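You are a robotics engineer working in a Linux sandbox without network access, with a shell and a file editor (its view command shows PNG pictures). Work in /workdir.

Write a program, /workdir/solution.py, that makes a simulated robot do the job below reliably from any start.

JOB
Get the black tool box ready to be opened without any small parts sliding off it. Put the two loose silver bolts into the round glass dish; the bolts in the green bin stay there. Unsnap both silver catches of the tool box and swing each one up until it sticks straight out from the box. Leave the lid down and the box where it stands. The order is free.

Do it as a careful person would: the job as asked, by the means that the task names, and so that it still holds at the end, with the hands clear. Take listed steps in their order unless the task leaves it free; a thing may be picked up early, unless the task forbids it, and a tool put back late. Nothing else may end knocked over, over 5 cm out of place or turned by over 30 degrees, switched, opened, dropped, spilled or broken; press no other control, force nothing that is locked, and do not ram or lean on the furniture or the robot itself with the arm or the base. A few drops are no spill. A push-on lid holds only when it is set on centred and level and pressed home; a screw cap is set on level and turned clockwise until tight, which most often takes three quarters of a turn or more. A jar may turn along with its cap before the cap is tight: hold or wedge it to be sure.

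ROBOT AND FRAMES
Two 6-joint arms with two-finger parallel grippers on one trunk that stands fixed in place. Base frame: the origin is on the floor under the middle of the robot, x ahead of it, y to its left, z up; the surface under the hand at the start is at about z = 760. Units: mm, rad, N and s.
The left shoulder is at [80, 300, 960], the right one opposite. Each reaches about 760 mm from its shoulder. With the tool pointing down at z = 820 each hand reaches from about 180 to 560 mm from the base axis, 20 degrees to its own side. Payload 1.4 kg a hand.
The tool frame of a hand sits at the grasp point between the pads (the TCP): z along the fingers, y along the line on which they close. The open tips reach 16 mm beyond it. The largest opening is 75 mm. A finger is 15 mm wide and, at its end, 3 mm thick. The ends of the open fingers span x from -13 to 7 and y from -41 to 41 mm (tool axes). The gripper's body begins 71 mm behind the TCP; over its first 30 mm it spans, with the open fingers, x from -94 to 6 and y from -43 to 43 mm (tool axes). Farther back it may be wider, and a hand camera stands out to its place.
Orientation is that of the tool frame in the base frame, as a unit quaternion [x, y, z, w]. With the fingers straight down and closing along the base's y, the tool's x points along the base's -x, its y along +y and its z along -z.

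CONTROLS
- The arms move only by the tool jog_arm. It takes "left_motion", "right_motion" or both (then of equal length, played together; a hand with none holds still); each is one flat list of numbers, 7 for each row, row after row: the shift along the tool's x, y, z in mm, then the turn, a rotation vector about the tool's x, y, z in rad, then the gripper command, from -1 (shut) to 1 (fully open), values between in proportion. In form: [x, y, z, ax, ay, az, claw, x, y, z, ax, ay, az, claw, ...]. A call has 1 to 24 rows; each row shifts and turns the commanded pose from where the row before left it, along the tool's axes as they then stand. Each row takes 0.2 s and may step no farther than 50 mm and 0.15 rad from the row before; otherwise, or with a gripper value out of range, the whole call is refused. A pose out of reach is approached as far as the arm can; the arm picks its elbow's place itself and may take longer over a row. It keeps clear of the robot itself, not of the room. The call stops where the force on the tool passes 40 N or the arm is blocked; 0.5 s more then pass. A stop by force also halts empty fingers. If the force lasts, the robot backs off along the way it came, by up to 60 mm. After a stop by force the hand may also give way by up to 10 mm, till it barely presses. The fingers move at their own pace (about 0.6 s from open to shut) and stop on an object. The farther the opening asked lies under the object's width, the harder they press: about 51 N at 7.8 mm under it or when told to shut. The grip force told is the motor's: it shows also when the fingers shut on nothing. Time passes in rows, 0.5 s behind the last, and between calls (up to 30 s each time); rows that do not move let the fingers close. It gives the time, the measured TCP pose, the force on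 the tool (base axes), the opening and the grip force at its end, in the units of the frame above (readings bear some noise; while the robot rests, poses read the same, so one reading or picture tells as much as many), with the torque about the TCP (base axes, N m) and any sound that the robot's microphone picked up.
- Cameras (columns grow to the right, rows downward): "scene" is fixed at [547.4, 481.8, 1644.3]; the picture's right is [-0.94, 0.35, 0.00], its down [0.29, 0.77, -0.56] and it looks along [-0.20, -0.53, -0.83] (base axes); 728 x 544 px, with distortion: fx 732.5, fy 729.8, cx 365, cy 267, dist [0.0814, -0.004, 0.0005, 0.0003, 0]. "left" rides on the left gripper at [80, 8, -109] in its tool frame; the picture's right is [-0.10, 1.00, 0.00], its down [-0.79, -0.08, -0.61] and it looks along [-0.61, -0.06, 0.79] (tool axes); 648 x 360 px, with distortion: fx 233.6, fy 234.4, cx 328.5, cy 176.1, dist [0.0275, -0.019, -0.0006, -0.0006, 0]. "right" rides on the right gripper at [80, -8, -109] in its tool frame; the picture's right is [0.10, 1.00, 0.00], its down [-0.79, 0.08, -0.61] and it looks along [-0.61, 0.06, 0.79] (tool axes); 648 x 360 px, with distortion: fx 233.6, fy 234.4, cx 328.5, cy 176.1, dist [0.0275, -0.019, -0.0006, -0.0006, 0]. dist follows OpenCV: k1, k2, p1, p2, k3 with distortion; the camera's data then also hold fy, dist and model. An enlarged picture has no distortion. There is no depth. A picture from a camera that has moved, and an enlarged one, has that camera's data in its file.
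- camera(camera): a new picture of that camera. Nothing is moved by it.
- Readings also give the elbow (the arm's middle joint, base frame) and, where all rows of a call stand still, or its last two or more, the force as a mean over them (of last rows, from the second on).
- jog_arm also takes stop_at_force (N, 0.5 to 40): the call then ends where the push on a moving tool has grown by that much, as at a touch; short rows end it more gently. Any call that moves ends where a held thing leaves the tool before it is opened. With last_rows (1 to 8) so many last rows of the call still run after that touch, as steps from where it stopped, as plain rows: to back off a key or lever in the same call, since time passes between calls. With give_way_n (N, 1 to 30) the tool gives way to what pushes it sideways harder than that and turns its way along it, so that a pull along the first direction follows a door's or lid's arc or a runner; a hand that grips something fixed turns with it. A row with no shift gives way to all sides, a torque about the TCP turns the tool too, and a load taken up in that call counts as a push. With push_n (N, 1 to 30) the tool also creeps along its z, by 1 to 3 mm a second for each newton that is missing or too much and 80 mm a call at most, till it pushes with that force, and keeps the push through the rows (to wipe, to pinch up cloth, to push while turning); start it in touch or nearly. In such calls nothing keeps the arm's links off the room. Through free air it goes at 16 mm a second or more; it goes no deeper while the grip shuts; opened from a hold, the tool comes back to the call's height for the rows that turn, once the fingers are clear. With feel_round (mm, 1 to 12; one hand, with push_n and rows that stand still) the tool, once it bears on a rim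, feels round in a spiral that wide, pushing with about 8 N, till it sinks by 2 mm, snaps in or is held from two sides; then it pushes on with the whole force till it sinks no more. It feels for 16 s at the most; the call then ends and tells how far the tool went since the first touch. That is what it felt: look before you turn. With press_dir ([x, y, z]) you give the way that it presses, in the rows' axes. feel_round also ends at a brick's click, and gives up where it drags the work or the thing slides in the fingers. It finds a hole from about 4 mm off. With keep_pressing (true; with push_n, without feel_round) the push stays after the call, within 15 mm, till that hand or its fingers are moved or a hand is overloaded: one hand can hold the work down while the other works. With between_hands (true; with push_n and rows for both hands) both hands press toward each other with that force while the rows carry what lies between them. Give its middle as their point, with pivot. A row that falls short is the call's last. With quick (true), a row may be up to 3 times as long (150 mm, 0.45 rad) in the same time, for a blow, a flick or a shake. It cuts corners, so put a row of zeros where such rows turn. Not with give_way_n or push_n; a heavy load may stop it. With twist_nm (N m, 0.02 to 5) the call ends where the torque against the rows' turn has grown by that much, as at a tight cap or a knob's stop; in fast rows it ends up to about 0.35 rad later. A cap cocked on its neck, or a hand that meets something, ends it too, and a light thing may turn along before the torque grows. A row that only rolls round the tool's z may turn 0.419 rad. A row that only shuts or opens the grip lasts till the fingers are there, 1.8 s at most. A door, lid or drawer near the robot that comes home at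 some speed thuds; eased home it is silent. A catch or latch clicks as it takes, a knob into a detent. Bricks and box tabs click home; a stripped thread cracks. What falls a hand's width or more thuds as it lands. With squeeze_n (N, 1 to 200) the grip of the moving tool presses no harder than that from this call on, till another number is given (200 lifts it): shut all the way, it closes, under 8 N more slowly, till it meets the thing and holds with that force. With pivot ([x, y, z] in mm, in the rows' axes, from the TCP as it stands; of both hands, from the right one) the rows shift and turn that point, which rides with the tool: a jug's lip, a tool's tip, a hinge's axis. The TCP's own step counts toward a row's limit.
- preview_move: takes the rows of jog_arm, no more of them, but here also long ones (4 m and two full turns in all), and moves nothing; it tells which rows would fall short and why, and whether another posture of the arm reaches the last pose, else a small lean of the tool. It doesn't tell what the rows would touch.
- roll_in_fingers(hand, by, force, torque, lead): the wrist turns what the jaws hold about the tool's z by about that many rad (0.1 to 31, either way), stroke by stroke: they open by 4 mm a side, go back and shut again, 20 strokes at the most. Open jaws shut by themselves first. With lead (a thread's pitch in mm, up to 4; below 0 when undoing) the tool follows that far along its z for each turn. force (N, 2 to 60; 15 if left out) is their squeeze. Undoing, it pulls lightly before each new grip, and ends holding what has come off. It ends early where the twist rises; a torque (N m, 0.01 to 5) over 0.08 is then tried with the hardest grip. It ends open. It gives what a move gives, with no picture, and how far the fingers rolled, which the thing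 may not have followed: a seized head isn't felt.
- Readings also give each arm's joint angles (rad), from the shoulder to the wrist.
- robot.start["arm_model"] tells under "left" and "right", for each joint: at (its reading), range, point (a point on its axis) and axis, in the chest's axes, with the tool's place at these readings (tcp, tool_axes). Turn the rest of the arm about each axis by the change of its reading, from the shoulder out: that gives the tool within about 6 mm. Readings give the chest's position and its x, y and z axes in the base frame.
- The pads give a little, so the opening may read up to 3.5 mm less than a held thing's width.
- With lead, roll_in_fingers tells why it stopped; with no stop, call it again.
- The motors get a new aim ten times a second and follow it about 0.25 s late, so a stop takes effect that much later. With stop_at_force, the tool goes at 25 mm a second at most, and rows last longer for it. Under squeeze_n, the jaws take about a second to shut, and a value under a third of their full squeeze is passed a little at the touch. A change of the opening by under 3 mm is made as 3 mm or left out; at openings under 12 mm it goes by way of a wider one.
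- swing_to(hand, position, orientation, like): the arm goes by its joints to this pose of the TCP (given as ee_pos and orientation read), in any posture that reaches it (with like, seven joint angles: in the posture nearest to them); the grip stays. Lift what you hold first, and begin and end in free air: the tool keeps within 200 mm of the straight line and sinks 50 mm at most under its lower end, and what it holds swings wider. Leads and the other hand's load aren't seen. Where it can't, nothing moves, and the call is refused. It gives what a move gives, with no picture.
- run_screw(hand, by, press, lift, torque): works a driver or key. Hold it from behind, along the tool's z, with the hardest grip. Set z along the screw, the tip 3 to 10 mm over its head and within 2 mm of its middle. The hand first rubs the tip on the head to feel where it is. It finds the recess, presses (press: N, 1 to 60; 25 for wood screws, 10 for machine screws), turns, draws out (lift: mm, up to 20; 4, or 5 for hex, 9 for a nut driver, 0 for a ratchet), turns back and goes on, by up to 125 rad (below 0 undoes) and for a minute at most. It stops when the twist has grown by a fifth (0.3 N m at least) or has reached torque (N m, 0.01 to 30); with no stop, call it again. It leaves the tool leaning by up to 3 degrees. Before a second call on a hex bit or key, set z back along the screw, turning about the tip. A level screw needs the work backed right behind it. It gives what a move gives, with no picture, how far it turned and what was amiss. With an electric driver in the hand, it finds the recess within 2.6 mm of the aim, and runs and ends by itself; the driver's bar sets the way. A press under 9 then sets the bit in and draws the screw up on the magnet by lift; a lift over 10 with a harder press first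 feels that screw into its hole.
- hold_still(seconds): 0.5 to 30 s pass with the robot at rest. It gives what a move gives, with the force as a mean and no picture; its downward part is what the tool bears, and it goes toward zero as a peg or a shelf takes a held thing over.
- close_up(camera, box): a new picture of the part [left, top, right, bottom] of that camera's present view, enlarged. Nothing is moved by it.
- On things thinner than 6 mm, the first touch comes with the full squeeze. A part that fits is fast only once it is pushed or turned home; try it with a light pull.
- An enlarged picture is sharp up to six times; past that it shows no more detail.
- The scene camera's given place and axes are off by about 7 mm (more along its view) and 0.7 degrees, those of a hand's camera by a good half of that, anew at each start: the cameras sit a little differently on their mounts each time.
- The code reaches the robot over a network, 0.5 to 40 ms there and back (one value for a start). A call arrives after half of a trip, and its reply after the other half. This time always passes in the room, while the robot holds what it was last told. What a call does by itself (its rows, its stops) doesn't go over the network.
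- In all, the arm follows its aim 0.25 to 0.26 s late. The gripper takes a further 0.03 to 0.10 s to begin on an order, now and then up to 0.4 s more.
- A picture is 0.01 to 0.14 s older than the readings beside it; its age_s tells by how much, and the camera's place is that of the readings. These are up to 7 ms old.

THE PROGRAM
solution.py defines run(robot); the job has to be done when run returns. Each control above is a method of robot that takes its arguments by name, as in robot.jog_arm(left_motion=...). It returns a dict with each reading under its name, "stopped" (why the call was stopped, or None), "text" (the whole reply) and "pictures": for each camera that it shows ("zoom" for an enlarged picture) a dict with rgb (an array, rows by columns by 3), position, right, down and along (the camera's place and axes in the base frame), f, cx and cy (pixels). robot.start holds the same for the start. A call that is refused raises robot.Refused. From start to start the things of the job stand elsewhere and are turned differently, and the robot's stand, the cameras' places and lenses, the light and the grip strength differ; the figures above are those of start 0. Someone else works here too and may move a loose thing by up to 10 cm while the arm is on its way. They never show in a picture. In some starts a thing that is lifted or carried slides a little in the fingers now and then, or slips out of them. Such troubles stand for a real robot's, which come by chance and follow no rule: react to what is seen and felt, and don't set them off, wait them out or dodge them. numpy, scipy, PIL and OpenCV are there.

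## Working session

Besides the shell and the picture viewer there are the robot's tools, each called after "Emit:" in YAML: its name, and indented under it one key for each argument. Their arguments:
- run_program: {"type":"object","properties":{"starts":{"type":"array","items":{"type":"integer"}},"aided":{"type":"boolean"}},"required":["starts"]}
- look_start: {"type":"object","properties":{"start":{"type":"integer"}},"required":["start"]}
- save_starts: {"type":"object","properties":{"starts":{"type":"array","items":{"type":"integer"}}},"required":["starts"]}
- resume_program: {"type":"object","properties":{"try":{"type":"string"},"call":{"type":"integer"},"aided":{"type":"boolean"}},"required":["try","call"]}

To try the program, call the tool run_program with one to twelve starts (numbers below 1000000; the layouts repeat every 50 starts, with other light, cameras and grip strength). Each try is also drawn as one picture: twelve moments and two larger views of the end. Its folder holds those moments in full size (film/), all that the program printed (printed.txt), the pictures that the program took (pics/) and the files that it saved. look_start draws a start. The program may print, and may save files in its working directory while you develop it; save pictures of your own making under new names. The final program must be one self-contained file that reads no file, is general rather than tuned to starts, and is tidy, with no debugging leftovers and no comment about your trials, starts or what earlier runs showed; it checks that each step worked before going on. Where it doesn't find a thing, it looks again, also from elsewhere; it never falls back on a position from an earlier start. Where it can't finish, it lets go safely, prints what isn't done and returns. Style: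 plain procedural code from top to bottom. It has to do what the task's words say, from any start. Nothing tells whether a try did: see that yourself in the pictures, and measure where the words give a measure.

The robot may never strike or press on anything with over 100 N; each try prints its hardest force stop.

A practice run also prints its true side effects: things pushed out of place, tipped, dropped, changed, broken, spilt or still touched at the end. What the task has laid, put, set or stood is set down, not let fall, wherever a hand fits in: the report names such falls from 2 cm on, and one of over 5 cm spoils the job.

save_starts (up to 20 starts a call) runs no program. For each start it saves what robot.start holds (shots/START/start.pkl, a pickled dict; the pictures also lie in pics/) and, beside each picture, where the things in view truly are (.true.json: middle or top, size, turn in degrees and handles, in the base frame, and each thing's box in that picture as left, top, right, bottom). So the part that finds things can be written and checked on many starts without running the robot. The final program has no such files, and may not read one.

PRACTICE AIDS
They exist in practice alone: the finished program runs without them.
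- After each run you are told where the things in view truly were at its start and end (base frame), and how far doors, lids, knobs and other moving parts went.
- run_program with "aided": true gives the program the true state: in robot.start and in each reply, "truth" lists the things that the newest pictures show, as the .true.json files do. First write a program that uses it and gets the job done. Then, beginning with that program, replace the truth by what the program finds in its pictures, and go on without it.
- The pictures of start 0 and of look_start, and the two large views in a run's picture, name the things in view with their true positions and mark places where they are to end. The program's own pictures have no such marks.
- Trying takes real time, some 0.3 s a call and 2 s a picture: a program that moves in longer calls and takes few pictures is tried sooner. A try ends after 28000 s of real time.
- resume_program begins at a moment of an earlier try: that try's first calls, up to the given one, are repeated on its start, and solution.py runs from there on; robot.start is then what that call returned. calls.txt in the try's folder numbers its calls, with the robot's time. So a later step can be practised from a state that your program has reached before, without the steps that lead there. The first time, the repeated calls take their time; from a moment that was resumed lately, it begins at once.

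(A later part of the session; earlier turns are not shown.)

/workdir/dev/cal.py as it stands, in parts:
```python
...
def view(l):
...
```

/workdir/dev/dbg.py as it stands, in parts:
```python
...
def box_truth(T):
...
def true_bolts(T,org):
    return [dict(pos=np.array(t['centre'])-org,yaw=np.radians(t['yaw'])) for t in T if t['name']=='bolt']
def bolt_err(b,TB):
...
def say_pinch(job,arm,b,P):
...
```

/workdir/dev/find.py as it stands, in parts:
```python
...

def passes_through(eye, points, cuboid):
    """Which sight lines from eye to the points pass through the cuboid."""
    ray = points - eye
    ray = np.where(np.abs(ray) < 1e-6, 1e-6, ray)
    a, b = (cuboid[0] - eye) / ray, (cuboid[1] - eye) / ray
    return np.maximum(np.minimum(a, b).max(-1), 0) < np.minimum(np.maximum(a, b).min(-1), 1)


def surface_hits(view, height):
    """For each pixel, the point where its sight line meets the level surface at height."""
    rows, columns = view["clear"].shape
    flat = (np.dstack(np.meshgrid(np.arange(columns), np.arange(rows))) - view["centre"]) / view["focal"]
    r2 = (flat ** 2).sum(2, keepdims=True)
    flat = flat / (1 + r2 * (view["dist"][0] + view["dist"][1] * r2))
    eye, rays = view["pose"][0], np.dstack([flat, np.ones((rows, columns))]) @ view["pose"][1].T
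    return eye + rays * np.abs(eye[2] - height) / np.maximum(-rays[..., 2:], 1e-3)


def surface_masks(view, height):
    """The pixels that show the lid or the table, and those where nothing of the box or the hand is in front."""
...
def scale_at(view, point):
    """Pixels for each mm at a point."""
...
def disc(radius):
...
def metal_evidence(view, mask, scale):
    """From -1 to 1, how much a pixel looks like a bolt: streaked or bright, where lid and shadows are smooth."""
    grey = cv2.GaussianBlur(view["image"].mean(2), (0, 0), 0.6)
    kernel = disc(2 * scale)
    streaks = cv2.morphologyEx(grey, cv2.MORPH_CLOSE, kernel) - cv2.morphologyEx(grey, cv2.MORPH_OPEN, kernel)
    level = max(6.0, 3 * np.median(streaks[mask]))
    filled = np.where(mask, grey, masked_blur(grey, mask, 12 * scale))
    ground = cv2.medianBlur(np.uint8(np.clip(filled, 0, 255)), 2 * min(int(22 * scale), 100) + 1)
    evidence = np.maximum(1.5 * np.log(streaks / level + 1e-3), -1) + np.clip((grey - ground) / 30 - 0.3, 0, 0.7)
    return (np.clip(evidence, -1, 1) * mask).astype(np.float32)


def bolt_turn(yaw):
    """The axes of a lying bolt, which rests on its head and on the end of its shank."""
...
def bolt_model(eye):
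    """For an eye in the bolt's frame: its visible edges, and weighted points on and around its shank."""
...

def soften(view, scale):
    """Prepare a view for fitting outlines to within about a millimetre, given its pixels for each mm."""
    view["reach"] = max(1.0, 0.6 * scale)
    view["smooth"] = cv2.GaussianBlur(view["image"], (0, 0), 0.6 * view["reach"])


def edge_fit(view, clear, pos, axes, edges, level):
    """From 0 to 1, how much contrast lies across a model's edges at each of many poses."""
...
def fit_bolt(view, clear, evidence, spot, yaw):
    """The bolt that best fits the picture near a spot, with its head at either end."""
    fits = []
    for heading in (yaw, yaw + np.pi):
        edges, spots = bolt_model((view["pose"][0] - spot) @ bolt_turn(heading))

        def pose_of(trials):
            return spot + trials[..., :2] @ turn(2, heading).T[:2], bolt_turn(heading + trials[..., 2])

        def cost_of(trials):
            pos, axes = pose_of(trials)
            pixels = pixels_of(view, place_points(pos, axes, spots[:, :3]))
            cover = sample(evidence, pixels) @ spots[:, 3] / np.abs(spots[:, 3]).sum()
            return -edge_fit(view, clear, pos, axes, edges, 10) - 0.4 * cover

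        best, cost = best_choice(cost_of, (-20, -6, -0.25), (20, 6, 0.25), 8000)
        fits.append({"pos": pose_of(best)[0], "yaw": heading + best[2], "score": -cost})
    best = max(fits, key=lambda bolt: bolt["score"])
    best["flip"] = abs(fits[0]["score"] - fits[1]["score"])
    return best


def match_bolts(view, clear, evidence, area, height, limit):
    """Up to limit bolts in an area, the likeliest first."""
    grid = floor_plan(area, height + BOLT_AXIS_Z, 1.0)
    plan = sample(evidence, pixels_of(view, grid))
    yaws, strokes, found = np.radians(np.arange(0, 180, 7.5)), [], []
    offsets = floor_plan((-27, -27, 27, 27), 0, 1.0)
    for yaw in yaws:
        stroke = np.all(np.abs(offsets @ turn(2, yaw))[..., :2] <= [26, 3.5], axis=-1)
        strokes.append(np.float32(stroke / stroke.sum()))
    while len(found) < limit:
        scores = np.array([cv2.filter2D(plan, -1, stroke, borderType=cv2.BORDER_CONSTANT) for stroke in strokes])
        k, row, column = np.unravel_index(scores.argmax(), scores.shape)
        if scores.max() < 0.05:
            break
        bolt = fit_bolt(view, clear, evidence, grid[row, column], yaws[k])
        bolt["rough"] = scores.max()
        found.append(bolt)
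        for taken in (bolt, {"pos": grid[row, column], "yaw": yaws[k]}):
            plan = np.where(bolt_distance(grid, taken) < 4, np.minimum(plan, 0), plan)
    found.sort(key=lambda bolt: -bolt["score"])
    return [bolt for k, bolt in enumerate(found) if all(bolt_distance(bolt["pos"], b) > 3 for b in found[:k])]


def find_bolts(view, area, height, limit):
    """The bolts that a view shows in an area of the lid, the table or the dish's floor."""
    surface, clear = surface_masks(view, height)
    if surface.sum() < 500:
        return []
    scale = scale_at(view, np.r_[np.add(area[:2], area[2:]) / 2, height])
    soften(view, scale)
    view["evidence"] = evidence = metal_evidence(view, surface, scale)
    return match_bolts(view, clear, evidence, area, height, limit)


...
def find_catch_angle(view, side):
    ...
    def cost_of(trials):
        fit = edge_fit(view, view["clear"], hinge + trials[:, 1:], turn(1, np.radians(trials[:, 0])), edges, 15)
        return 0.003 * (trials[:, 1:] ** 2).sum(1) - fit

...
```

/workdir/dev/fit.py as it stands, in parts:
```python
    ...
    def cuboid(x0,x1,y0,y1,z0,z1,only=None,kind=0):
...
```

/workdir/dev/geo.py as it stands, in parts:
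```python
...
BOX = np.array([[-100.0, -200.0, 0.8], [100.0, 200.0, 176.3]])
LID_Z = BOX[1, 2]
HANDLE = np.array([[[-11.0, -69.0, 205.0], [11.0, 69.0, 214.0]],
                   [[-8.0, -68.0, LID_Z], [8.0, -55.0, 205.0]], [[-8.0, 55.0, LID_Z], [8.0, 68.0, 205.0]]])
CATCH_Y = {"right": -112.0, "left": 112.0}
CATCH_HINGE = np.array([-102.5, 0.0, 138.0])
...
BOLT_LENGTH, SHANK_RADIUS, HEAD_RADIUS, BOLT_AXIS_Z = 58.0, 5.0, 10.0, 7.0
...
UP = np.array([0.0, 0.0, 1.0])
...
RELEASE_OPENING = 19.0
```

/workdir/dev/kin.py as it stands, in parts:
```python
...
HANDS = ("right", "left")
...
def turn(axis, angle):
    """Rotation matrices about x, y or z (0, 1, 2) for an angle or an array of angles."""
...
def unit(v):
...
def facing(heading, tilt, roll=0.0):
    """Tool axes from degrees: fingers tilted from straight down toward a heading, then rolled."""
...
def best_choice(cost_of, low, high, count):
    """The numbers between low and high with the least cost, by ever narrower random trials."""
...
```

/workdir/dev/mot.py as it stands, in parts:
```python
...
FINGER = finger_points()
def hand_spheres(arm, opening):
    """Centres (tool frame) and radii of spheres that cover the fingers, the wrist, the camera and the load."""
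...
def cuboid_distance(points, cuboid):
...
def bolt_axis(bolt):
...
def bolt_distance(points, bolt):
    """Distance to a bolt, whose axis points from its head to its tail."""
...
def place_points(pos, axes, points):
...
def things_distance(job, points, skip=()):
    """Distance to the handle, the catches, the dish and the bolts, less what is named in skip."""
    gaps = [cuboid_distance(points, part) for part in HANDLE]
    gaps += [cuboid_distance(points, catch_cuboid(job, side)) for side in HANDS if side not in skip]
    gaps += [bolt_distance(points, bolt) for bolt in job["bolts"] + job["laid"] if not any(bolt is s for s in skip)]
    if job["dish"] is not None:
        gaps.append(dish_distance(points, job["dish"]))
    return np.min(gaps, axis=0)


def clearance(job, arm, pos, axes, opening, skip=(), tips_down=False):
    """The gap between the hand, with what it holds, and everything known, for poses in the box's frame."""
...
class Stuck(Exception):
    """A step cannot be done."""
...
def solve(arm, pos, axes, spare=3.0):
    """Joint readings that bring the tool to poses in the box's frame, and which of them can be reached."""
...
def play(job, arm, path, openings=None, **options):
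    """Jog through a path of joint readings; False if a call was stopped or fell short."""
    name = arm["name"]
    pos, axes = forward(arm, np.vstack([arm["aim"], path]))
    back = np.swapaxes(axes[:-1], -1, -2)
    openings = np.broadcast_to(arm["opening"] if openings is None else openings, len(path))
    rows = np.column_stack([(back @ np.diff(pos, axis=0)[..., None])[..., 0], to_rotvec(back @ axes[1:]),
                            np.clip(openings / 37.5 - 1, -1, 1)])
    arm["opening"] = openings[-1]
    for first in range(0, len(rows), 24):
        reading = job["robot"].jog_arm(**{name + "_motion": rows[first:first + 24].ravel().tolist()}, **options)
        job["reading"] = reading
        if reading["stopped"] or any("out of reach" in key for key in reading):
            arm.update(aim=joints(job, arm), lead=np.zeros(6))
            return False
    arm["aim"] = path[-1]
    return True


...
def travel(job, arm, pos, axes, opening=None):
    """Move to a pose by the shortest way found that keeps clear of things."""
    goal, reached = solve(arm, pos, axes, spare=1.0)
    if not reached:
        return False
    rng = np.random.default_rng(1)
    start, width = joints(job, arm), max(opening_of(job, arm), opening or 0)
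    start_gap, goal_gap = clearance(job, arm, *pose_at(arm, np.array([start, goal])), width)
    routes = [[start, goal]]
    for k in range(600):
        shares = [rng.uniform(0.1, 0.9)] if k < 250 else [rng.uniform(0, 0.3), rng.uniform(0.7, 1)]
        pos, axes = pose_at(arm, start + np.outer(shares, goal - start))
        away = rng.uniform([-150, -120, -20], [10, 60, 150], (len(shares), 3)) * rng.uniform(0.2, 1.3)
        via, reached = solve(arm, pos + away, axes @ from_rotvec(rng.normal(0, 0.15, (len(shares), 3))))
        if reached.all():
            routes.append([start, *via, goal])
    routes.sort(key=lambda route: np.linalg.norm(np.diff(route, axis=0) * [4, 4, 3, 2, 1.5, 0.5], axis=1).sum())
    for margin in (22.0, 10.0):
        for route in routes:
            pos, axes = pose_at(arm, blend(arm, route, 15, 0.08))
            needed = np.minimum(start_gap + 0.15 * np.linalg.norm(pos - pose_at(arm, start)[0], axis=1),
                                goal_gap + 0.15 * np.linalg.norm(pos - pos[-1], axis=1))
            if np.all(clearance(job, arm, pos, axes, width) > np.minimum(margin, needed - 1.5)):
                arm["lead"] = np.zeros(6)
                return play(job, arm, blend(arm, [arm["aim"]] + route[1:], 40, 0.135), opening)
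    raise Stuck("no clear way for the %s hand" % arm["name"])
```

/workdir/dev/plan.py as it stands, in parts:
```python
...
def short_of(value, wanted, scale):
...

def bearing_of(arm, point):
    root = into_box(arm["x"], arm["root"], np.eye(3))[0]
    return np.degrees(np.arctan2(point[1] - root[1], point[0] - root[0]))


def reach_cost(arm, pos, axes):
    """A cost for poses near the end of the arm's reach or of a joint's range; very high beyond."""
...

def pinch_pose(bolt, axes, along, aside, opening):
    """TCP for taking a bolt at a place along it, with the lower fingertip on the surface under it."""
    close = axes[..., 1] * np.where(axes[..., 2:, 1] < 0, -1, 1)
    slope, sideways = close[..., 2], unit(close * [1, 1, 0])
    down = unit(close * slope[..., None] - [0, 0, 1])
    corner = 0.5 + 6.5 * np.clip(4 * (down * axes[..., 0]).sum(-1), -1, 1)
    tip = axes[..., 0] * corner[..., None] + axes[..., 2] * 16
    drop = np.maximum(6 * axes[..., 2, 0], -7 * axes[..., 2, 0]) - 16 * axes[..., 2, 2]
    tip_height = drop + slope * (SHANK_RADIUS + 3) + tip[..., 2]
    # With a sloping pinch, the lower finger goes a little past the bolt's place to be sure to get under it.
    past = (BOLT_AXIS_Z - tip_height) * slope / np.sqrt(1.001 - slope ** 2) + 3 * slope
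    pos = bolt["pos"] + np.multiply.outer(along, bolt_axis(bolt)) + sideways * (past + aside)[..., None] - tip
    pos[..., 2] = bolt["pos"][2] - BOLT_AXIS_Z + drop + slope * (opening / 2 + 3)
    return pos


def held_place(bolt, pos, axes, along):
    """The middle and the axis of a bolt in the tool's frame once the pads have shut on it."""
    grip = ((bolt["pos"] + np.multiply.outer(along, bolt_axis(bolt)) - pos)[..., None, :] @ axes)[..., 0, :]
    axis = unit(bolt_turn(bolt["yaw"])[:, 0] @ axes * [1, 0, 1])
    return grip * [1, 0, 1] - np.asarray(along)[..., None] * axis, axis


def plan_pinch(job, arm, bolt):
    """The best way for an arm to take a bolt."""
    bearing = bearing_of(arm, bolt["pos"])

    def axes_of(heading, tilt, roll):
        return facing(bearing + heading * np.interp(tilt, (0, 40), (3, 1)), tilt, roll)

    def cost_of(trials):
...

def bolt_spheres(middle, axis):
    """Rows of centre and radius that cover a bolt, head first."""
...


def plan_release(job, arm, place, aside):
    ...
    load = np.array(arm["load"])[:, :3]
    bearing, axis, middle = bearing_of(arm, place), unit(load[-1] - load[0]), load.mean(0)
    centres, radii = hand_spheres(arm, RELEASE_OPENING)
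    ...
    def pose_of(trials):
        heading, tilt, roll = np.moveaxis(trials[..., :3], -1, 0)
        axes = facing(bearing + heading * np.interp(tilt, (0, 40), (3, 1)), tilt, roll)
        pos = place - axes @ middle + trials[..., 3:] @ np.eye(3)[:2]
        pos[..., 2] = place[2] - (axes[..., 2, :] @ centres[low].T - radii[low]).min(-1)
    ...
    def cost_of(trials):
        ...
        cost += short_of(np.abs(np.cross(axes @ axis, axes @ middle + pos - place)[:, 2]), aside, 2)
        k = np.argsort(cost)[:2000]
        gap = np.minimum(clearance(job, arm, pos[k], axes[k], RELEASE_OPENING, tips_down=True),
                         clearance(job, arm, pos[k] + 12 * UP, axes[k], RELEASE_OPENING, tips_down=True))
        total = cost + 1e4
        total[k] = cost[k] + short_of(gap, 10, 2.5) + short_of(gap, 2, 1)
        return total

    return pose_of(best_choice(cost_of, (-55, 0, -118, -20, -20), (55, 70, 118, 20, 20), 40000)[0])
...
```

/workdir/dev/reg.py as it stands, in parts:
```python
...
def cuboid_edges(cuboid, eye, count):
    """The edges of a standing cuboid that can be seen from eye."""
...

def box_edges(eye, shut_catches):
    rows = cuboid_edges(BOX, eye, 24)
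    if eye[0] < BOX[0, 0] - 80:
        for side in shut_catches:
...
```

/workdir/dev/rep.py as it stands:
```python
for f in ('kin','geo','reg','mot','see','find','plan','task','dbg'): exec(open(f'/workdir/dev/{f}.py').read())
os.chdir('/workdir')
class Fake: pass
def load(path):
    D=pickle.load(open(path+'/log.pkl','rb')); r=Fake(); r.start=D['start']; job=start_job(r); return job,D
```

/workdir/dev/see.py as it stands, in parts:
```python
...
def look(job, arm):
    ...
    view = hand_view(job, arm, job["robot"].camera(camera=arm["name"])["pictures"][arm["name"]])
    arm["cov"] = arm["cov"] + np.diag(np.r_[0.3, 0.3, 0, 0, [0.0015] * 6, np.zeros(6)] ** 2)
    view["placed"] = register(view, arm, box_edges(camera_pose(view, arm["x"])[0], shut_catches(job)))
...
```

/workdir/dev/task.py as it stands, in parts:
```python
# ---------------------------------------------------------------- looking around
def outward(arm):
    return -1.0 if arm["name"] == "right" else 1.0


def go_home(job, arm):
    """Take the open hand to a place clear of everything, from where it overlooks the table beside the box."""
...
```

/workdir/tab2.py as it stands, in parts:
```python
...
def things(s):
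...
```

View /tmp/m.png

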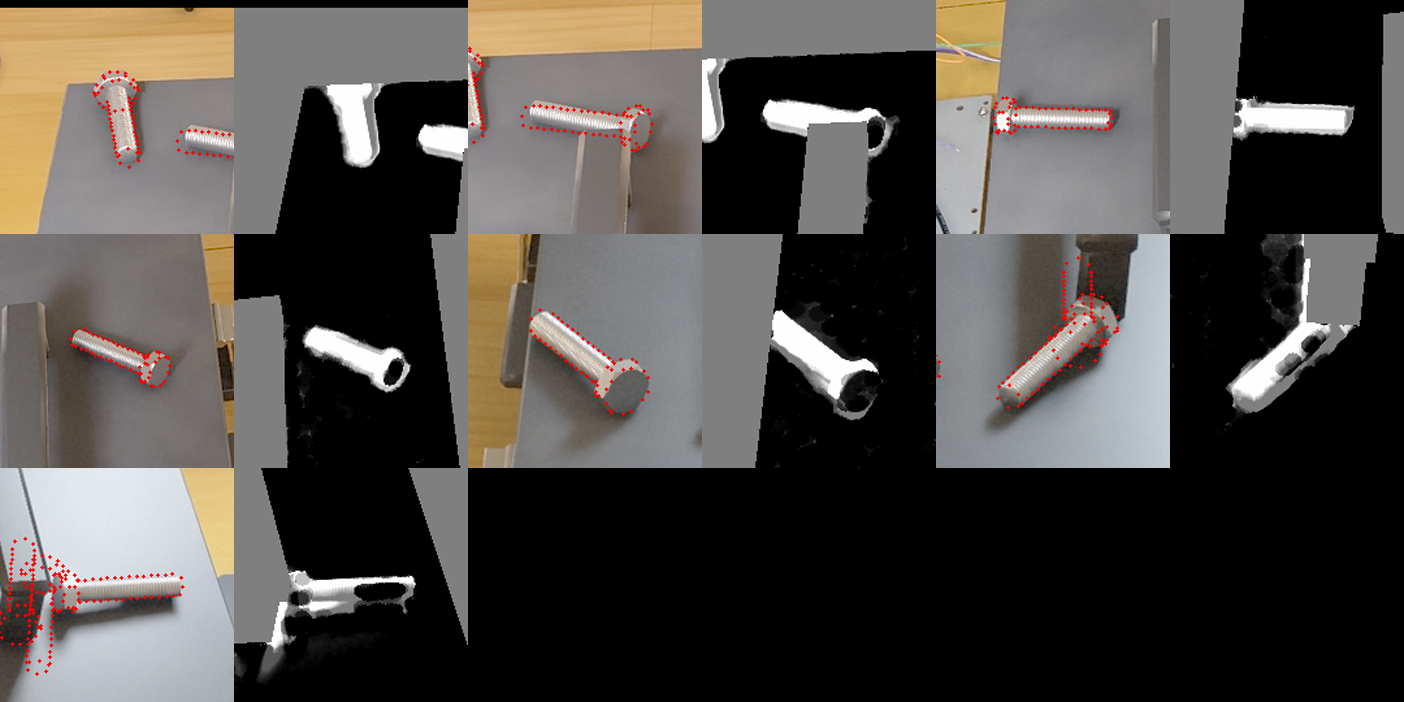

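```bash
cd /workdir && cp -r dev /tmp/dev_bak2 && python3 - <<'E'
def sub(p,a,b):
    s=open('dev/'+p).read(); assert s.count(a)==1,(p,a,s.count(a)); open('dev/'+p,'w').write(s.replace(a,b))
# ---- geometry
sub('geo.py','CATCH_Y =','HANDLE_BLOCK = np.array([[-11.0, -69.0, LID_Z], [11.0, 69.0, 214.0]])\nCATCH_Y =')
# ---- registration
sub('reg.py','''def box_edges(eye, shut_catches):
    rows = cuboid_edges(BOX, eye, 24)
''','''def passes_through(eye, points, cuboid):
    """Which sight lines from eye to the points pass through the cuboid."""
    ray = points - eye
    ray = np.where(np.abs(ray) < 1e-6, 1e-6, ray)
    a, b = (cuboid[0] - eye) / ray, (cuboid[1] - eye) / ray
    return np.maximum(np.minimum(a, b).max(-1), 0) < np.minimum(np.maximum(a, b).min(-1), 1)


def hidden_by_box(eye, points, margin):
    """Which points the box or its handle hide from eye, with these grown by a margin."""
    return np.any([passes_through(eye, points, part + [[-margin], [margin]]) for part in (BOX, *HANDLE)], axis=0)


def box_edges(eye, shut_catches):
    handle = np.vstack([edge for part, count in zip(HANDLE + [[0.5], [-0.5]], (14, 3, 3))
                        for edge in cuboid_edges(part, eye, count)])
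    rows = cuboid_edges(BOX, eye, 24) + [handle[~hidden_by_box(eye, handle[:, :3], -1)]]
''')
sub('find.py','''def passes_through(eye, points, cuboid):
    """Which sight lines from eye to the points pass through the cuboid."""
    ray = points - eye
    ray = np.where(np.abs(ray) < 1e-6, 1e-6, ray)
    a, b = (cuboid[0] - eye) / ray, (cuboid[1] - eye) / ray
    return np.maximum(np.minimum(a, b).max(-1), 0) < np.minimum(np.maximum(a, b).min(-1), 1)


''','')
sub('see.py','np.r_[0.3, 0.3, 0, 0, [0.0015] * 6, np.zeros(6)]','np.r_[0.6, 0.6, 0, 0.001, [0.0025] * 6, np.zeros(6)]')
# ---- detector
sub('find.py','''    evidence = np.maximum(1.5 * np.log(streaks / level + 1e-3), -1) + np.clip((grey - ground) / 30 - 0.3, 0, 0.7)
''','''    streaked = np.where(mask, np.clip(1.5 * np.log(streaks / level + 1e-3), -1, 1), -1).astype(np.float32)
    bright, shaded = np.clip((grey - ground) / 30 - 0.3, 0, 0.7), np.clip((ground - grey) / 40 - 0.3, 0, 1)
    evidence = cv2.morphologyEx(streaked, cv2.MORPH_CLOSE, disc(3 * scale)) + bright - shaded
''')
sub('find.py','''def soften(view, scale):
    """Prepare a view for fitting outlines to within about a millimetre, given its pixels for each mm."""
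    view["reach"] = max(1.0, 0.6 * scale)
    view["smooth"] = cv2.GaussianBlur(view["image"], (0, 0), 0.6 * view["reach"])
''','''def prepare_outlines(view, scale):
    """Bring out the sharp edges of a view, and not the soft ones of shadows, given its pixels for each mm."""
    view["reach"] = max(1.0, 0.6 * scale)
    fine, coarse = (cv2.GaussianBlur(view["image"], (0, 0), width * view["reach"]) for width in (0.6, 2.5))
    view["sharp"] = fine - 0.7 * coarse
''')
s=open('dev/find.py').read().replace('soften(view','prepare_outlines(view').replace('view["smooth"]','view["sharp"]').replace('axes, edges, 10)','axes, edges, 7)').replace('edges, 15)','edges, 10)'); open('dev/find.py','w').write(s)
sub('find.py','''    best = max(fits, key=lambda bolt: bolt["score"])
    best["flip"] = abs(fits[0]["score"] - fits[1]["score"])
    return best
''','''    return max(fits, key=lambda bolt: bolt["score"])


def refit_bolt(view, bolt):
    """The small shift across the line of sight that lays a known bolt on the picture, and how well it fits."""
    eye, clear = view["pose"][0], surface_masks(view, bolt["floor"])[1]
    prepare_outlines(view, scale_at(view, bolt["pos"]))
    edges = bolt_model((eye - bolt["pos"]) @ bolt_turn(bolt["yaw"]))[0]
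    left = unit(np.cross(UP, bolt["pos"] - eye))
    across = np.array([left, np.cross(unit(bolt["pos"] - eye), left)])

    def cost_of(trials):
        fit = edge_fit(view, clear, bolt["pos"] + trials[:, :2] @ across, bolt_turn(bolt["yaw"] + trials[:, 2]), edges, 7)
        return 0.002 * (trials[:, :2] ** 2).sum(1) - fit

    best, cost = best_choice(cost_of, (-8, -7, -0.12), (8, 7, 0.12), 6000)
    return best[:2] @ across, -cost
''')
sub('find.py','''        bolt["rough"] = scores.max()
        found.append(bolt)
''','''        found.append(dict(bolt, floor=height))
''')
sub('find.py','''    view["evidence"] = evidence = metal_evidence(view, surface, scale)
    return match_bolts(view, clear, evidence, area, height, limit)''','''    return match_bolts(view, clear, metal_evidence(view, surface, scale), area, height, limit)''')
# ---- clearance and travel
sub('mot.py','''    gaps = [cuboid_distance(points, part) for part in HANDLE]
''','''    gaps = [cuboid_distance(points, HANDLE_BLOCK)]
''')
sub('mot.py','''    for margin in (22.0, 10.0):
''','''    for margin, slack in ((22.0, 1.5), (10.0, 1.5), (4.0, 5.0)):
''')
sub('mot.py','np.minimum(margin, needed - 1.5)','np.minimum(margin, needed - slack)')
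sub('mot.py','''    raise Stuck("no clear way for the %s hand" % arm["name"])''','    return False')
sub('mot.py','"""Move to a pose by the shortest way found that keeps clear of things."""','"""Move to a pose by the shortest way found that keeps clear of things; False if it does not get there."""')
# ---- planning
s=open('dev/plan.py').read()
a=s.index('def pinch_pose'); b=s.index('def held_place'); c=s.index('def plan_pinch'); d=s.index('def bolt_spheres')
s=s[:a]+'''def with_costly_part(cost, count, rest_of):
    """Add a part that is slow to reckon to the count lowest costs, and rule out the others."""
    best = np.argsort(cost)[:count]
    total = cost + 1e4
    total[best] = cost[best] + rest_of(best)
    return total


def reaching(arm, point, heading, tilt, roll):
    """Tool axes with the heading counted from the way to a point; steep fingers may head any way."""
    return facing(bearing_of(arm, point) + heading * np.interp(tilt, (0, 40), (3, 1)), tilt, roll)


def plan_view(job, arm, target, radius, distance, heading, tilt):
    """A pose from which the hand's camera sees a disc around a target, as near as can be to the one wished."""
    wish, leeway = np.array([heading, tilt, 0, 0, distance]), np.array([55, 30, 50, 0.4, 0.5 * distance])
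    rim = target + radius * turn(2, np.arange(6) * np.pi / 3)[..., 0] + 8 * UP

    def pose_of(trials):
        axes = facing(trials[..., 0], trials[..., 1], trials[..., 2])
        sight = unit(np.multiply.outer(trials[..., 3], [0, 1, 0]) + [-0.33, 0, 1]) * trials[..., 4:]
        return target - (axes @ (sight + arm["lens"])[..., None])[..., 0], axes

    def cost_of(trials):
        pos, axes = pose_of(trials)
        cost = 10 * (((trials - wish) / leeway) ** 2).sum(1) + reach_cost(arm, pos, axes) + short_of(pos[:, 2], 90, 10)
        cost += 5 * passes_through((pos + axes @ arm["lens"])[:, None], rim, BOX).sum(1)
        return with_costly_part(cost, 400, lambda k: short_of(clearance(job, arm, pos[k], axes[k], 75), 35, 3))

    best, cost = best_choice(cost_of, wish - leeway * [1, 1, 1, 1, 0.5], wish + leeway, 4000)
    return pose_of(best) if cost < 45 else None


'''+s[a:c]+'''def tried_before(job, bolt, axes):
    """A cost for hand poses like those with which this bolt was missed where it lies."""
    return sum(4.0 * (np.linalg.norm(place - bolt["pos"]) < 12) * (0.25 + ((axes * tried).sum((1, 2)) > 2.9))
               for place, tried in job["misses"])


def plan_pinch(job, arm, bolt):
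    """The best way for an arm to take a bolt; pads that close on a steep slope squeeze it out."""
    def cost_of(trials):
        along, aside, opening = trials[:, 3:].T
        axes = reaching(arm, bolt["pos"], *trials[:, :3].T)
        slope = np.degrees(np.arcsin(np.abs(axes[:, 2, 1])))
        skew = np.degrees(np.arcsin(np.abs(unit(axes[:, :, 1] * [1, 1, 0]) @ bolt_axis(bolt))))
        wide, shut = (pinch_pose(bolt, axes, along, aside, width) for width in (opening, 2 * SHANK_RADIUS))
        cost = (slope / 25) ** 2 + (skew / 22) ** 2 + ((along + 2) / 14) ** 2 + (trials[:, 1] / 80) ** 2
        cost += short_of(-slope, -32, 3) + short_of(-skew, -32, 4) + (aside / 3) ** 2 + ((opening - 34) / 20) ** 2
        cost += reach_cost(arm, wide, axes) + tried_before(job, bolt, axes)

        def tightness(k):
            gap = np.minimum(clearance(job, arm, wide[k], axes[k], opening[k], [bolt], tips_down=True),
                             clearance(job, arm, shut[k], axes[k], 2 * SHANK_RADIUS, [bolt], tips_down=True))
            room = bolt_distance(place_points(wide[k], axes[k], hand_spheres(arm, opening[k])[0]), bolt).min(-1)
            middle, axis = held_place(bolt, shut[k], axes[k], along[k])
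            head = np.linalg.norm(FINGER[FINGER[:, 1] == 0] - (middle - 24 * axis)[:, None], axis=-1).min(-1)
            return (short_of(gap, 10, 3) + short_of(gap, 2, 0.5) + short_of(room, 8, 3) + short_of(room, 2, 0.5)
                    + short_of(head - HEAD_RADIUS, 5, 2))

        return with_costly_part(cost, 1500, tightness)

    best, cost = best_choice(cost_of, (-55, 0, -118, -14, -6, 16), (55, 75, 118, 24, 6, 44), 40000)
    axes = reaching(arm, bolt["pos"], *best[:3])
    return {"arm": arm, "bolt": bolt, "axes": axes, "along": best[3], "aside": best[4], "opening": best[5],
            "pos": pinch_pose(bolt, axes, *best[3:]), "cost": cost}


def plan_drag(job, arm, bolt):
    """A shift that slides a bolt clear of things: to the front of the lid, or into the open on the table."""
    on_lid = bolt["floor"] == LID_Z
    goal = np.array([-50, 145 * outward(arm)]) if on_lid else bolt["pos"][:2]
    low, high = ((-55, -150), (60, 150)) if on_lid else (goal - 60, goal + 60)
    spheres, shares = np.array(bolt_spheres(bolt["pos"], bolt_axis(bolt))), np.linspace(0, 1, 15)

    def cost_of(ends):
        shifts = shares[:, None] * ((ends - bolt["pos"][:2]) @ np.eye(3)[:2])[:, None]
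        points = spheres[:, :3] + shifts[:, :, None]
        walls = np.inf if on_lid else cuboid_distance(points, BOX)
        gaps = (np.minimum(things_distance(job, points, [bolt]), walls) - spheres[:, 3]).min(-1)
        needed = np.minimum(gaps[:, :1] - 1 + 0.1 * np.linalg.norm(shifts, axis=-1), 12)
        return (((ends - goal) / 50) ** 2).sum(1) + short_of(gaps[:, -1], 40, 20) + short_of(gaps, needed, 1).sum(1)

    return np.r_[best_choice(cost_of, low, high, 2000)[0] - bolt["pos"][:2], 0]


def rake_pose(bolt, axes, along, beyond, opening):
    """TCP for resting the back of the lower finger on a bolt, with its tip so far beyond the place of touch."""
    sole = np.stack([0.5 - 6.5 * np.clip(4 * axes[..., 2, 0], -1, 1),
                     -np.sign(axes[..., 2, 1]) * (opening / 2 + 3.5), 16 - beyond], axis=-1)
    top = bolt["pos"] + np.multiply.outer(along, bolt_turn(bolt["yaw"])[:, 0]) + SHANK_RADIUS * UP
    return top - (axes @ sole[..., None])[..., 0]


def plan_rake(job, arm, bolt):
    """The best way for an arm to slide a bolt that lies awkwardly to a better place."""
    drag = plan_drag(job, arm, bolt)

    def cost_of(trials):
        along, beyond, opening = trials[:, 3:].T
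        axes = reaching(arm, bolt["pos"], *trials[:, :3].T)
        pos = rake_pose(bolt, axes, along, beyond, opening)
        cost = (axes[:, 2, 0] / 0.45) ** 2 + ((along + 4) / 18) ** 2 + ((beyond - 10) / 4) ** 2 + (opening / 60) ** 2
        cost += ((trials[:, 1] - 55) / 30) ** 2 + short_of(np.abs(axes[:, 2, 1]), 0.5, 0.05)
        cost += reach_cost(arm, pos, axes) + reach_cost(arm, pos + drag, axes) + tried_before(job, bolt, axes)

        def tightness(k):
            gap = np.min([clearance(job, arm, pos[k] + share * drag - 3 * UP, axes[k], opening[k], [bolt], True)
                          for share in (0, 0.25, 0.6, 1)], axis=0)
            return short_of(gap, 9, 3) + short_of(gap, 2, 0.5)

        return with_costly_part(cost, 1200, tightness)

    best, cost = best_choice(cost_of, (-60, 35, -118, -27, 3, 0), (60, 82, 118, 25, 14, 70), 40000)
    axes = reaching(arm, bolt["pos"], *best[:3])
    return {"arm": arm, "bolt": bolt, "axes": axes, "opening": best[5], "drag": drag,
            "pos": rake_pose(bolt, axes, *best[3:]), "cost": cost + short_of(np.linalg.norm(drag), 30, 2)}


'''+s[d:]
s=s.replace('''    bearing, axis, middle = bearing_of(arm, place), unit(load[-1] - load[0]), load.mean(0)''','''    axis, middle = unit(load[-1] - load[0]), load.mean(0)''')
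s=s.replace('''        heading, tilt, roll = np.moveaxis(trials[..., :3], -1, 0)
        axes = facing(bearing + heading * np.interp(tilt, (0, 40), (3, 1)), tilt, roll)
''','''        axes = reaching(arm, place, *trials[..., :3].T)
''')
s=s.replace('''        k = np.argsort(cost)[:2000]
        gap = np.minimum(clearance(job, arm, pos[k], axes[k], RELEASE_OPENING, tips_down=True),
                         clearance(job, arm, pos[k] + 12 * UP, axes[k], RELEASE_OPENING, tips_down=True))
        total = cost + 1e4
        total[k] = cost[k] + short_of(gap, 10, 2.5) + short_of(gap, 2, 1)
        return total
''','''
        def tightness(k):
            gap = np.minimum(clearance(job, arm, pos[k], axes[k], RELEASE_OPENING, tips_down=True),
                             clearance(job, arm, pos[k] + 12 * UP, axes[k], RELEASE_OPENING, tips_down=True))
            return short_of(gap, 10, 2.5) + short_of(gap, 2, 1)

        return with_costly_part(cost, 2000, tightness)
''')
s=s.replace('''def bearing_of(''','''def outward(arm):
    return -1.0 if arm["name"] == "right" else 1.0


def bearing_of(''')
s=s.replace('''bolt["pos"][2] - BOLT_AXIS_Z + drop''','''bolt["floor"] + drop''')
open('dev/plan.py','w').write(s)
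sub('dbg.py',"yaw=np.radians(t['yaw'])) for","yaw=np.radians(t['yaw']),floor=LID_Z if t['centre'][2]>900 else 0.) for")
E
cat > /tmp/t30.py <<'E'
exec(open('/workdir/dev/rep.py').read())
from tab2 import things
job,D=load('runs/014_start7')
def say_rake(job,P):
    arm,b,axes=P['arm'],P['bolt'],P['axes']; q,ok=solve(arm,P['pos'],axes,0)
    return 'RAKE %s c%.1f t%.0f op%.0f J5 %.0f J6 %.0f gap%.0f to %s'%(arm['name'][0],P['cost'],np.degrees(np.arccos(-axes[2,2])),P['opening'],np.degrees(q[4])-90,np.degrees(q[5]),clearance(job,arm,P['pos'],axes,P['opening'],[b],True),(b['pos']+P['drag'])[:2].round())
for s in eval(sys.argv[1]):
    T=things(s); org=box_truth(T); job['bolts']=true_bolts(T,org)
    for b in job['bolts']: b['pos'][2]=LID_Z+7
    for h in HANDS: job[h]['x'][:]=0; job[h]['x'][:3]=org
    C=[plan_pinch(job,job['right'],b) for b in job['bolts']]; C.sort(key=lambda P:P['cost'])
    if C[0]['cost']>3: print(s,'first',say_pinch(job,job['right'],C[0]['bolt'],C[0]))
    b=C[1]['bolt']; job['bolts']=[b]; P=plan_pinch(job,job['right'],b)
    if P['cost']<3: continue
    o=say_pinch(job,job['right'],b,P); R=plan_rake(job,job['right'],b); o+=' | '+say_rake(job,R)
    if R['cost']>5: o+=' | '+say_rake(job,plan_rake(job,job['left'],b))
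    b2=dict(b,pos=b['pos']+R['drag']); job['bolts']=[b2]; o+=' | then c%.1f'%plan_pinch(job,job['right'],b2)['cost']
    print(s,b['pos'][:2].round(),round(np.degrees(b['yaw'])),o,flush=True)
E
export OMP_NUM_THREADS=1 OPENBLAS_NUM_THREADS=1; (python3 /tmp/t30.py "[0,3,5,11,16,19,22,24]" > /tmp/o1 2>&1 & python3 /tmp/t30.py "[25,26,28,29,32,34,35,37]" > /tmp/o2 2>&1; wait); cat /tmp/o1 /tmp/o2
```

```text
0 [ 40. -47.] -141 r c7.5 t55 sl34 sk16 s0 a-2 op35 J5 -21 J6 27 gap7/9 | RAKE r c0.1 t61 op7 J5 -32 J6 69 gap9 to [  30. -138.] | then c0.3
3 [56. -3.] -58 r c166.8 t70 sl61 sk51 s24 a-6 op44 J5 -18 J6 62 gap6/6 | RAKE r c222.7 t71 op3 J5 -12 J6 70 gap-5 to [  37. -148.] | RAKE l c263.6 t72 op18 J5 18 J6 -68 gap-6 to [ 24. 150.] | then c2.6
5 [ -22. -100.] -66 r c3.1 t75 sl23 sk26 s-1 a-0 op32 J5 -63 J6 -56 gap10/8 | RAKE r c0.0 t55 op1 J5 18 J6 103 gap20 to [ -50. -145.] | then c2.1
11 [-26. -30.] -98 r c7.8 t47 sl32 sk9 s11 a-3 op21 J5 -4 J6 -50 gap5/6 | RAKE r c0.5 t64 op0 J5 -39 J6 -97 gap9 to [ -50. -145.] | then c0.4
19 [ 68. -69.] 138 r c16.1 t59 sl37 sk32 s11 a-4 op35 J5 8 J6 50 gap12/7 | RAKE r c0.0 t58 op2 J5 10 J6 97 gap11 to [  -8. -150.] | then c0.8
22 [ 78. -87.] 31 r c39.8 t75 sl32 sk26 s-14 a-0 op44 J5 -26 J6 -41 gap8/3 | RAKE r c0.4 t71 op15 J5 15 J6 95 gap12 to [ -50. -145.] | then c0.6
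24 [ 58. -33.] -51 r c9.1 t54 sl33 sk33 s19 a-1 op40 J5 17 J6 56 gap7/8 | RAKE r c0.0 t61 op1 J5 -27 J6 73 gap10 to [  35. -150.] | then c1.2
25 [ 52. -33.] 59 r c3.5 t51 sl16 sk23 s11 a-0 op38 J5 -23 J6 1 gap8/8 | RAKE r c0.0 t56 op1 J5 -40 J6 57 gap13 to [  11. -150.] | then c0.2
26 [  60. -122.] 131 r c30.2 t61 sl43 sk26 s18 a-2 op29 J5 14 J6 59 gap9/5 | RAKE r c0.1 t62 op3 J5 -14 J6 -97 gap20 to [ -50. -145.] | then c1.2
29 [ 62. -83.] 100 r c3.4 t63 sl32 sk18 s4 a-1 op33 J5 -40 J6 -62 gap14/7 | RAKE r c0.0 t55 op0 J5 22 J6 105 gap9 to [ -39. -150.] | then c0.8
32 [ 64. -82.] 46 r c12.0 t59 sl31 sk6 s3 a-2 op17 J5 -2 J6 -39 gap6/3 | RAKE r c0.0 t55 op2 J5 10 J6 98 gap20 to [ -50. -145.] | then c0.2
34 [ 50. -81.] -9 r c20.4 t59 sl40 sk6 s-4 a-4 op35 J5 4 J6 51 gap12/10 | RAKE r c0.0 t57 op0 J5 10 J6 96 gap11 to [ -12. -150.] | then c0.8
35 [ -4. -87.] 158 r c4.7 t75 sl1 sk21 s21 a-0 op33 J5 43 J6 16 gap9/10 | RAKE r c0.0 t56 op2 J5 12 J6 98 gap10 to [ -50. -145.] | then c0.3
37 [ 66. -32.] 171 r c5.4 t55 sl30 sk6 s2 a-3 op36 J5 -1 J6 37 gap6/11 | RAKE r c0.1 t60 op3 J5 -22 J6 74 gap9 to [  28. -150.] | then c0.3
```

```bash
cd /workdir; ls; ls dev; cat mk.sh; wc -l dev/*.py; cat dev/kin.py dev/geo.py
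```

```text
__pycache__
dev
mk.sh
mm.py
mont.py
pics
runs
shots
solution.py
start0
sv.py
tab.py
tab2.py
cal.py
dbg.py
e1.py
e10.py
e11.py
e2.py
e3.py
e4.py
e5.py
e6.py
e7.py
e8.py
e9.py
find.py
fit.py
geo.py
kin.py
lib.py
mot.py
plan.py
reg.py
rep.py
res.py
see.py
spy.py
task.py
#!/bin/bash
cd /workdir; (for f in "$@"; do cat dev/$f.py; done) > solution.py
    27 dev/cal.py
    66 dev/dbg.py
    11 dev/e1.py
    13 dev/e10.py
    21 dev/e11.py
    27 dev/e2.py
    10 dev/e3.py
    24 dev/e4.py
    39 dev/e5.py
    23 dev/e6.py
    35 dev/e7.py
    73 dev/e8.py
    10 dev/e9.py
   214 dev/find.py
    80 dev/fit.py
    21 dev/geo.py
    84 dev/kin.py
   108 dev/lib.py
   200 dev/mot.py
   207 dev/plan.py
   209 dev/reg.py
     5 dev/rep.py
    28 dev/res.py
    76 dev/see.py
    46 dev/spy.py
   322 dev/task.py
  1979 total
import cv2
import numpy as np
from scipy.optimize import least_squares, minimize
from scipy.spatial.transform import Rotation

HANDS = ("right", "left")
JOINTS = [0, 1, 3, 4, 5, 6]              # the readings hold a dummy third joint

# Links of an arm in mm, with the arm pointing straight up.
SHOULDER = np.array([20.0, 0.0, 0.0])
UPPER_ARM = np.array([0.0, 0.0, 264.0])
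FOREARM = np.array([-60.0, 0.0, 245.0])
WRIST = np.array([0.0, 0.0, 74.0])
HAND = np.array([44.0, 0.0, 166.3])


def turn(axis, angle):
    """Rotation matrices about x, y or z (0, 1, 2) for an angle or an array of angles."""
    angle = np.asarray(angle, float)
    i, j = (axis + 1) % 3, (axis + 2) % 3
    m = np.zeros(angle.shape + (3, 3))
    m[..., axis, axis] = 1
    m[..., i, i] = m[..., j, j] = np.cos(angle)
    m[..., j, i] = np.sin(angle)
    m[..., i, j] = -np.sin(angle)
    return m


def from_rotvec(v):
    return Rotation.from_rotvec(v).as_matrix()


def to_rotvec(m):
    return Rotation.from_matrix(m).as_rotvec()


def unit(v):
    return v / np.maximum(np.linalg.norm(v, axis=-1, keepdims=True), 1e-9)


def facing(heading, tilt, roll=0.0):
    """Tool axes from degrees: fingers tilted from straight down toward a heading, then rolled."""
    return turn(2, np.radians(heading)) @ turn(1, np.radians(180.0 - tilt)) @ turn(2, np.radians(roll))


def forward(arm, q):
    """TCP and tool axes in the base frame for joint angles (last axis)."""
    pitch = np.cumsum(q[..., 1:4], axis=-1)
    swing, wrist = turn(2, q[..., 0]), turn(1, pitch[..., 2])
    reach = SHOULDER + turn(1, pitch[..., 0]) @ UPPER_ARM + turn(1, pitch[..., 1]) @ FOREARM + wrist @ WRIST
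    axes = swing @ wrist @ turn(0, q[..., 4] - np.pi / 2) @ turn(2, q[..., 5])
    return arm["root"] + (swing @ reach[..., None])[..., 0] + axes @ HAND, axes


def inverse(arm, pos, axes):
    """Joint angles with the elbow up, and how many mm the arm could stretch farther."""
    centre = pos - axes @ HAND - arm["root"]
    swing = np.arctan2(centre[..., 1], centre[..., 0])
    m = turn(2, -swing) @ axes
    pitch = np.arctan2(m[..., 0, 2], m[..., 2, 2])
    pitch = np.where(pitch < -np.pi / 2, pitch + 2 * np.pi, pitch)
    out = np.hypot(centre[..., 0], centre[..., 1]) - SHOULDER[0] - WRIST[2] * np.sin(pitch)
    up = centre[..., 2] - WRIST[2] * np.cos(pitch)
    a, b, span = np.linalg.norm(UPPER_ARM), np.linalg.norm(FOREARM), np.hypot(out, up)
    bend = np.arccos(np.clip((span ** 2 - a * a - b * b) / (2 * a * b), -1, 1))
    shoulder = np.arctan2(out, up) - np.arctan2(b * np.sin(bend), a + b * np.cos(bend))
    elbow = bend - np.arctan2(FOREARM[0], FOREARM[2])
    yaw = np.pi / 2 - np.arcsin(np.clip(m[..., 1, 2], -1, 1))
    roll = np.arctan2(m[..., 1, 0], m[..., 1, 1])
    return np.stack([swing, shoulder, elbow, pitch - shoulder - elbow, yaw, roll], axis=-1), a + b - span

def best_choice(cost_of, low, high, count):
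    """The numbers between low and high with the least cost, by ever narrower random trials."""
    rng = np.random.default_rng(2)
    low, high = np.array(low, float), np.array(high, float)
    trials = rng.uniform(low, high, (count, len(low)))
    for spread, keep in ((0.06, 50), (0.03, 25), (0.015, 10), (0.007, 1)):
        costs = cost_of(trials)
        best = trials[np.argsort(costs)[:keep]]
        trials = np.repeat(best, count // 20 // keep + 4, 0)
        trials = np.vstack([best, np.clip(trials + rng.normal(0, spread, trials.shape) * (high - low), low, high)])
    return best[0], costs.min()



# The tool box in its own frame: origin on the table under its middle, x to its back, y to its left.
TABLE_Z = 760.0
BOX = np.array([[-100.0, -200.0, 0.8], [100.0, 200.0, 176.3]])
LID_Z = BOX[1, 2]
HANDLE = np.array([[[-11.0, -69.0, 205.0], [11.0, 69.0, 214.0]],
                   [[-8.0, -68.0, LID_Z], [8.0, -55.0, 205.0]], [[-8.0, 55.0, LID_Z], [8.0, 68.0, 205.0]]])
HANDLE_BLOCK = np.array([[-11.0, -69.0, LID_Z], [11.0, 69.0, 214.0]])
CATCH_Y = {"right": -112.0, "left": 112.0}
CATCH_HINGE = np.array([-102.5, 0.0, 138.0])
CATCH_PLATE = np.array([[-10.7, -15.3, -59.7], [-10.7, 15.3, -59.7], [-10.7, 15.3, 2.0], [-10.7, -15.3, 2.0]])
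BOLT_LENGTH, SHANK_RADIUS, HEAD_RADIUS, BOLT_AXIS_Z = 58.0, 5.0, 10.0, 7.0
DISH_RADIUS, DISH_HEIGHT, DISH_FLOOR = 44.3, 24.0, 4.0
UP = np.array([0.0, 0.0, 1.0])

# Outline of the finger on the +y side as its camera sees it: x, distance from the pad's face, z.
FINGER_OUTLINE = np.array([[7.5, 21.8, -50.0], [7.5, 6.5, -13.1], [7.5, 1.7, 14.0], [7.5, 0.0, 14.0],
                           [-9.8, 0.0, 14.0], [-39.2, 0.0, -30.0]])

LID_AREA, TABLE_AREA = (-115, -215, 115, 215), (-260, -620, 170, -225)
RELEASE_OPENING = 19.0
```

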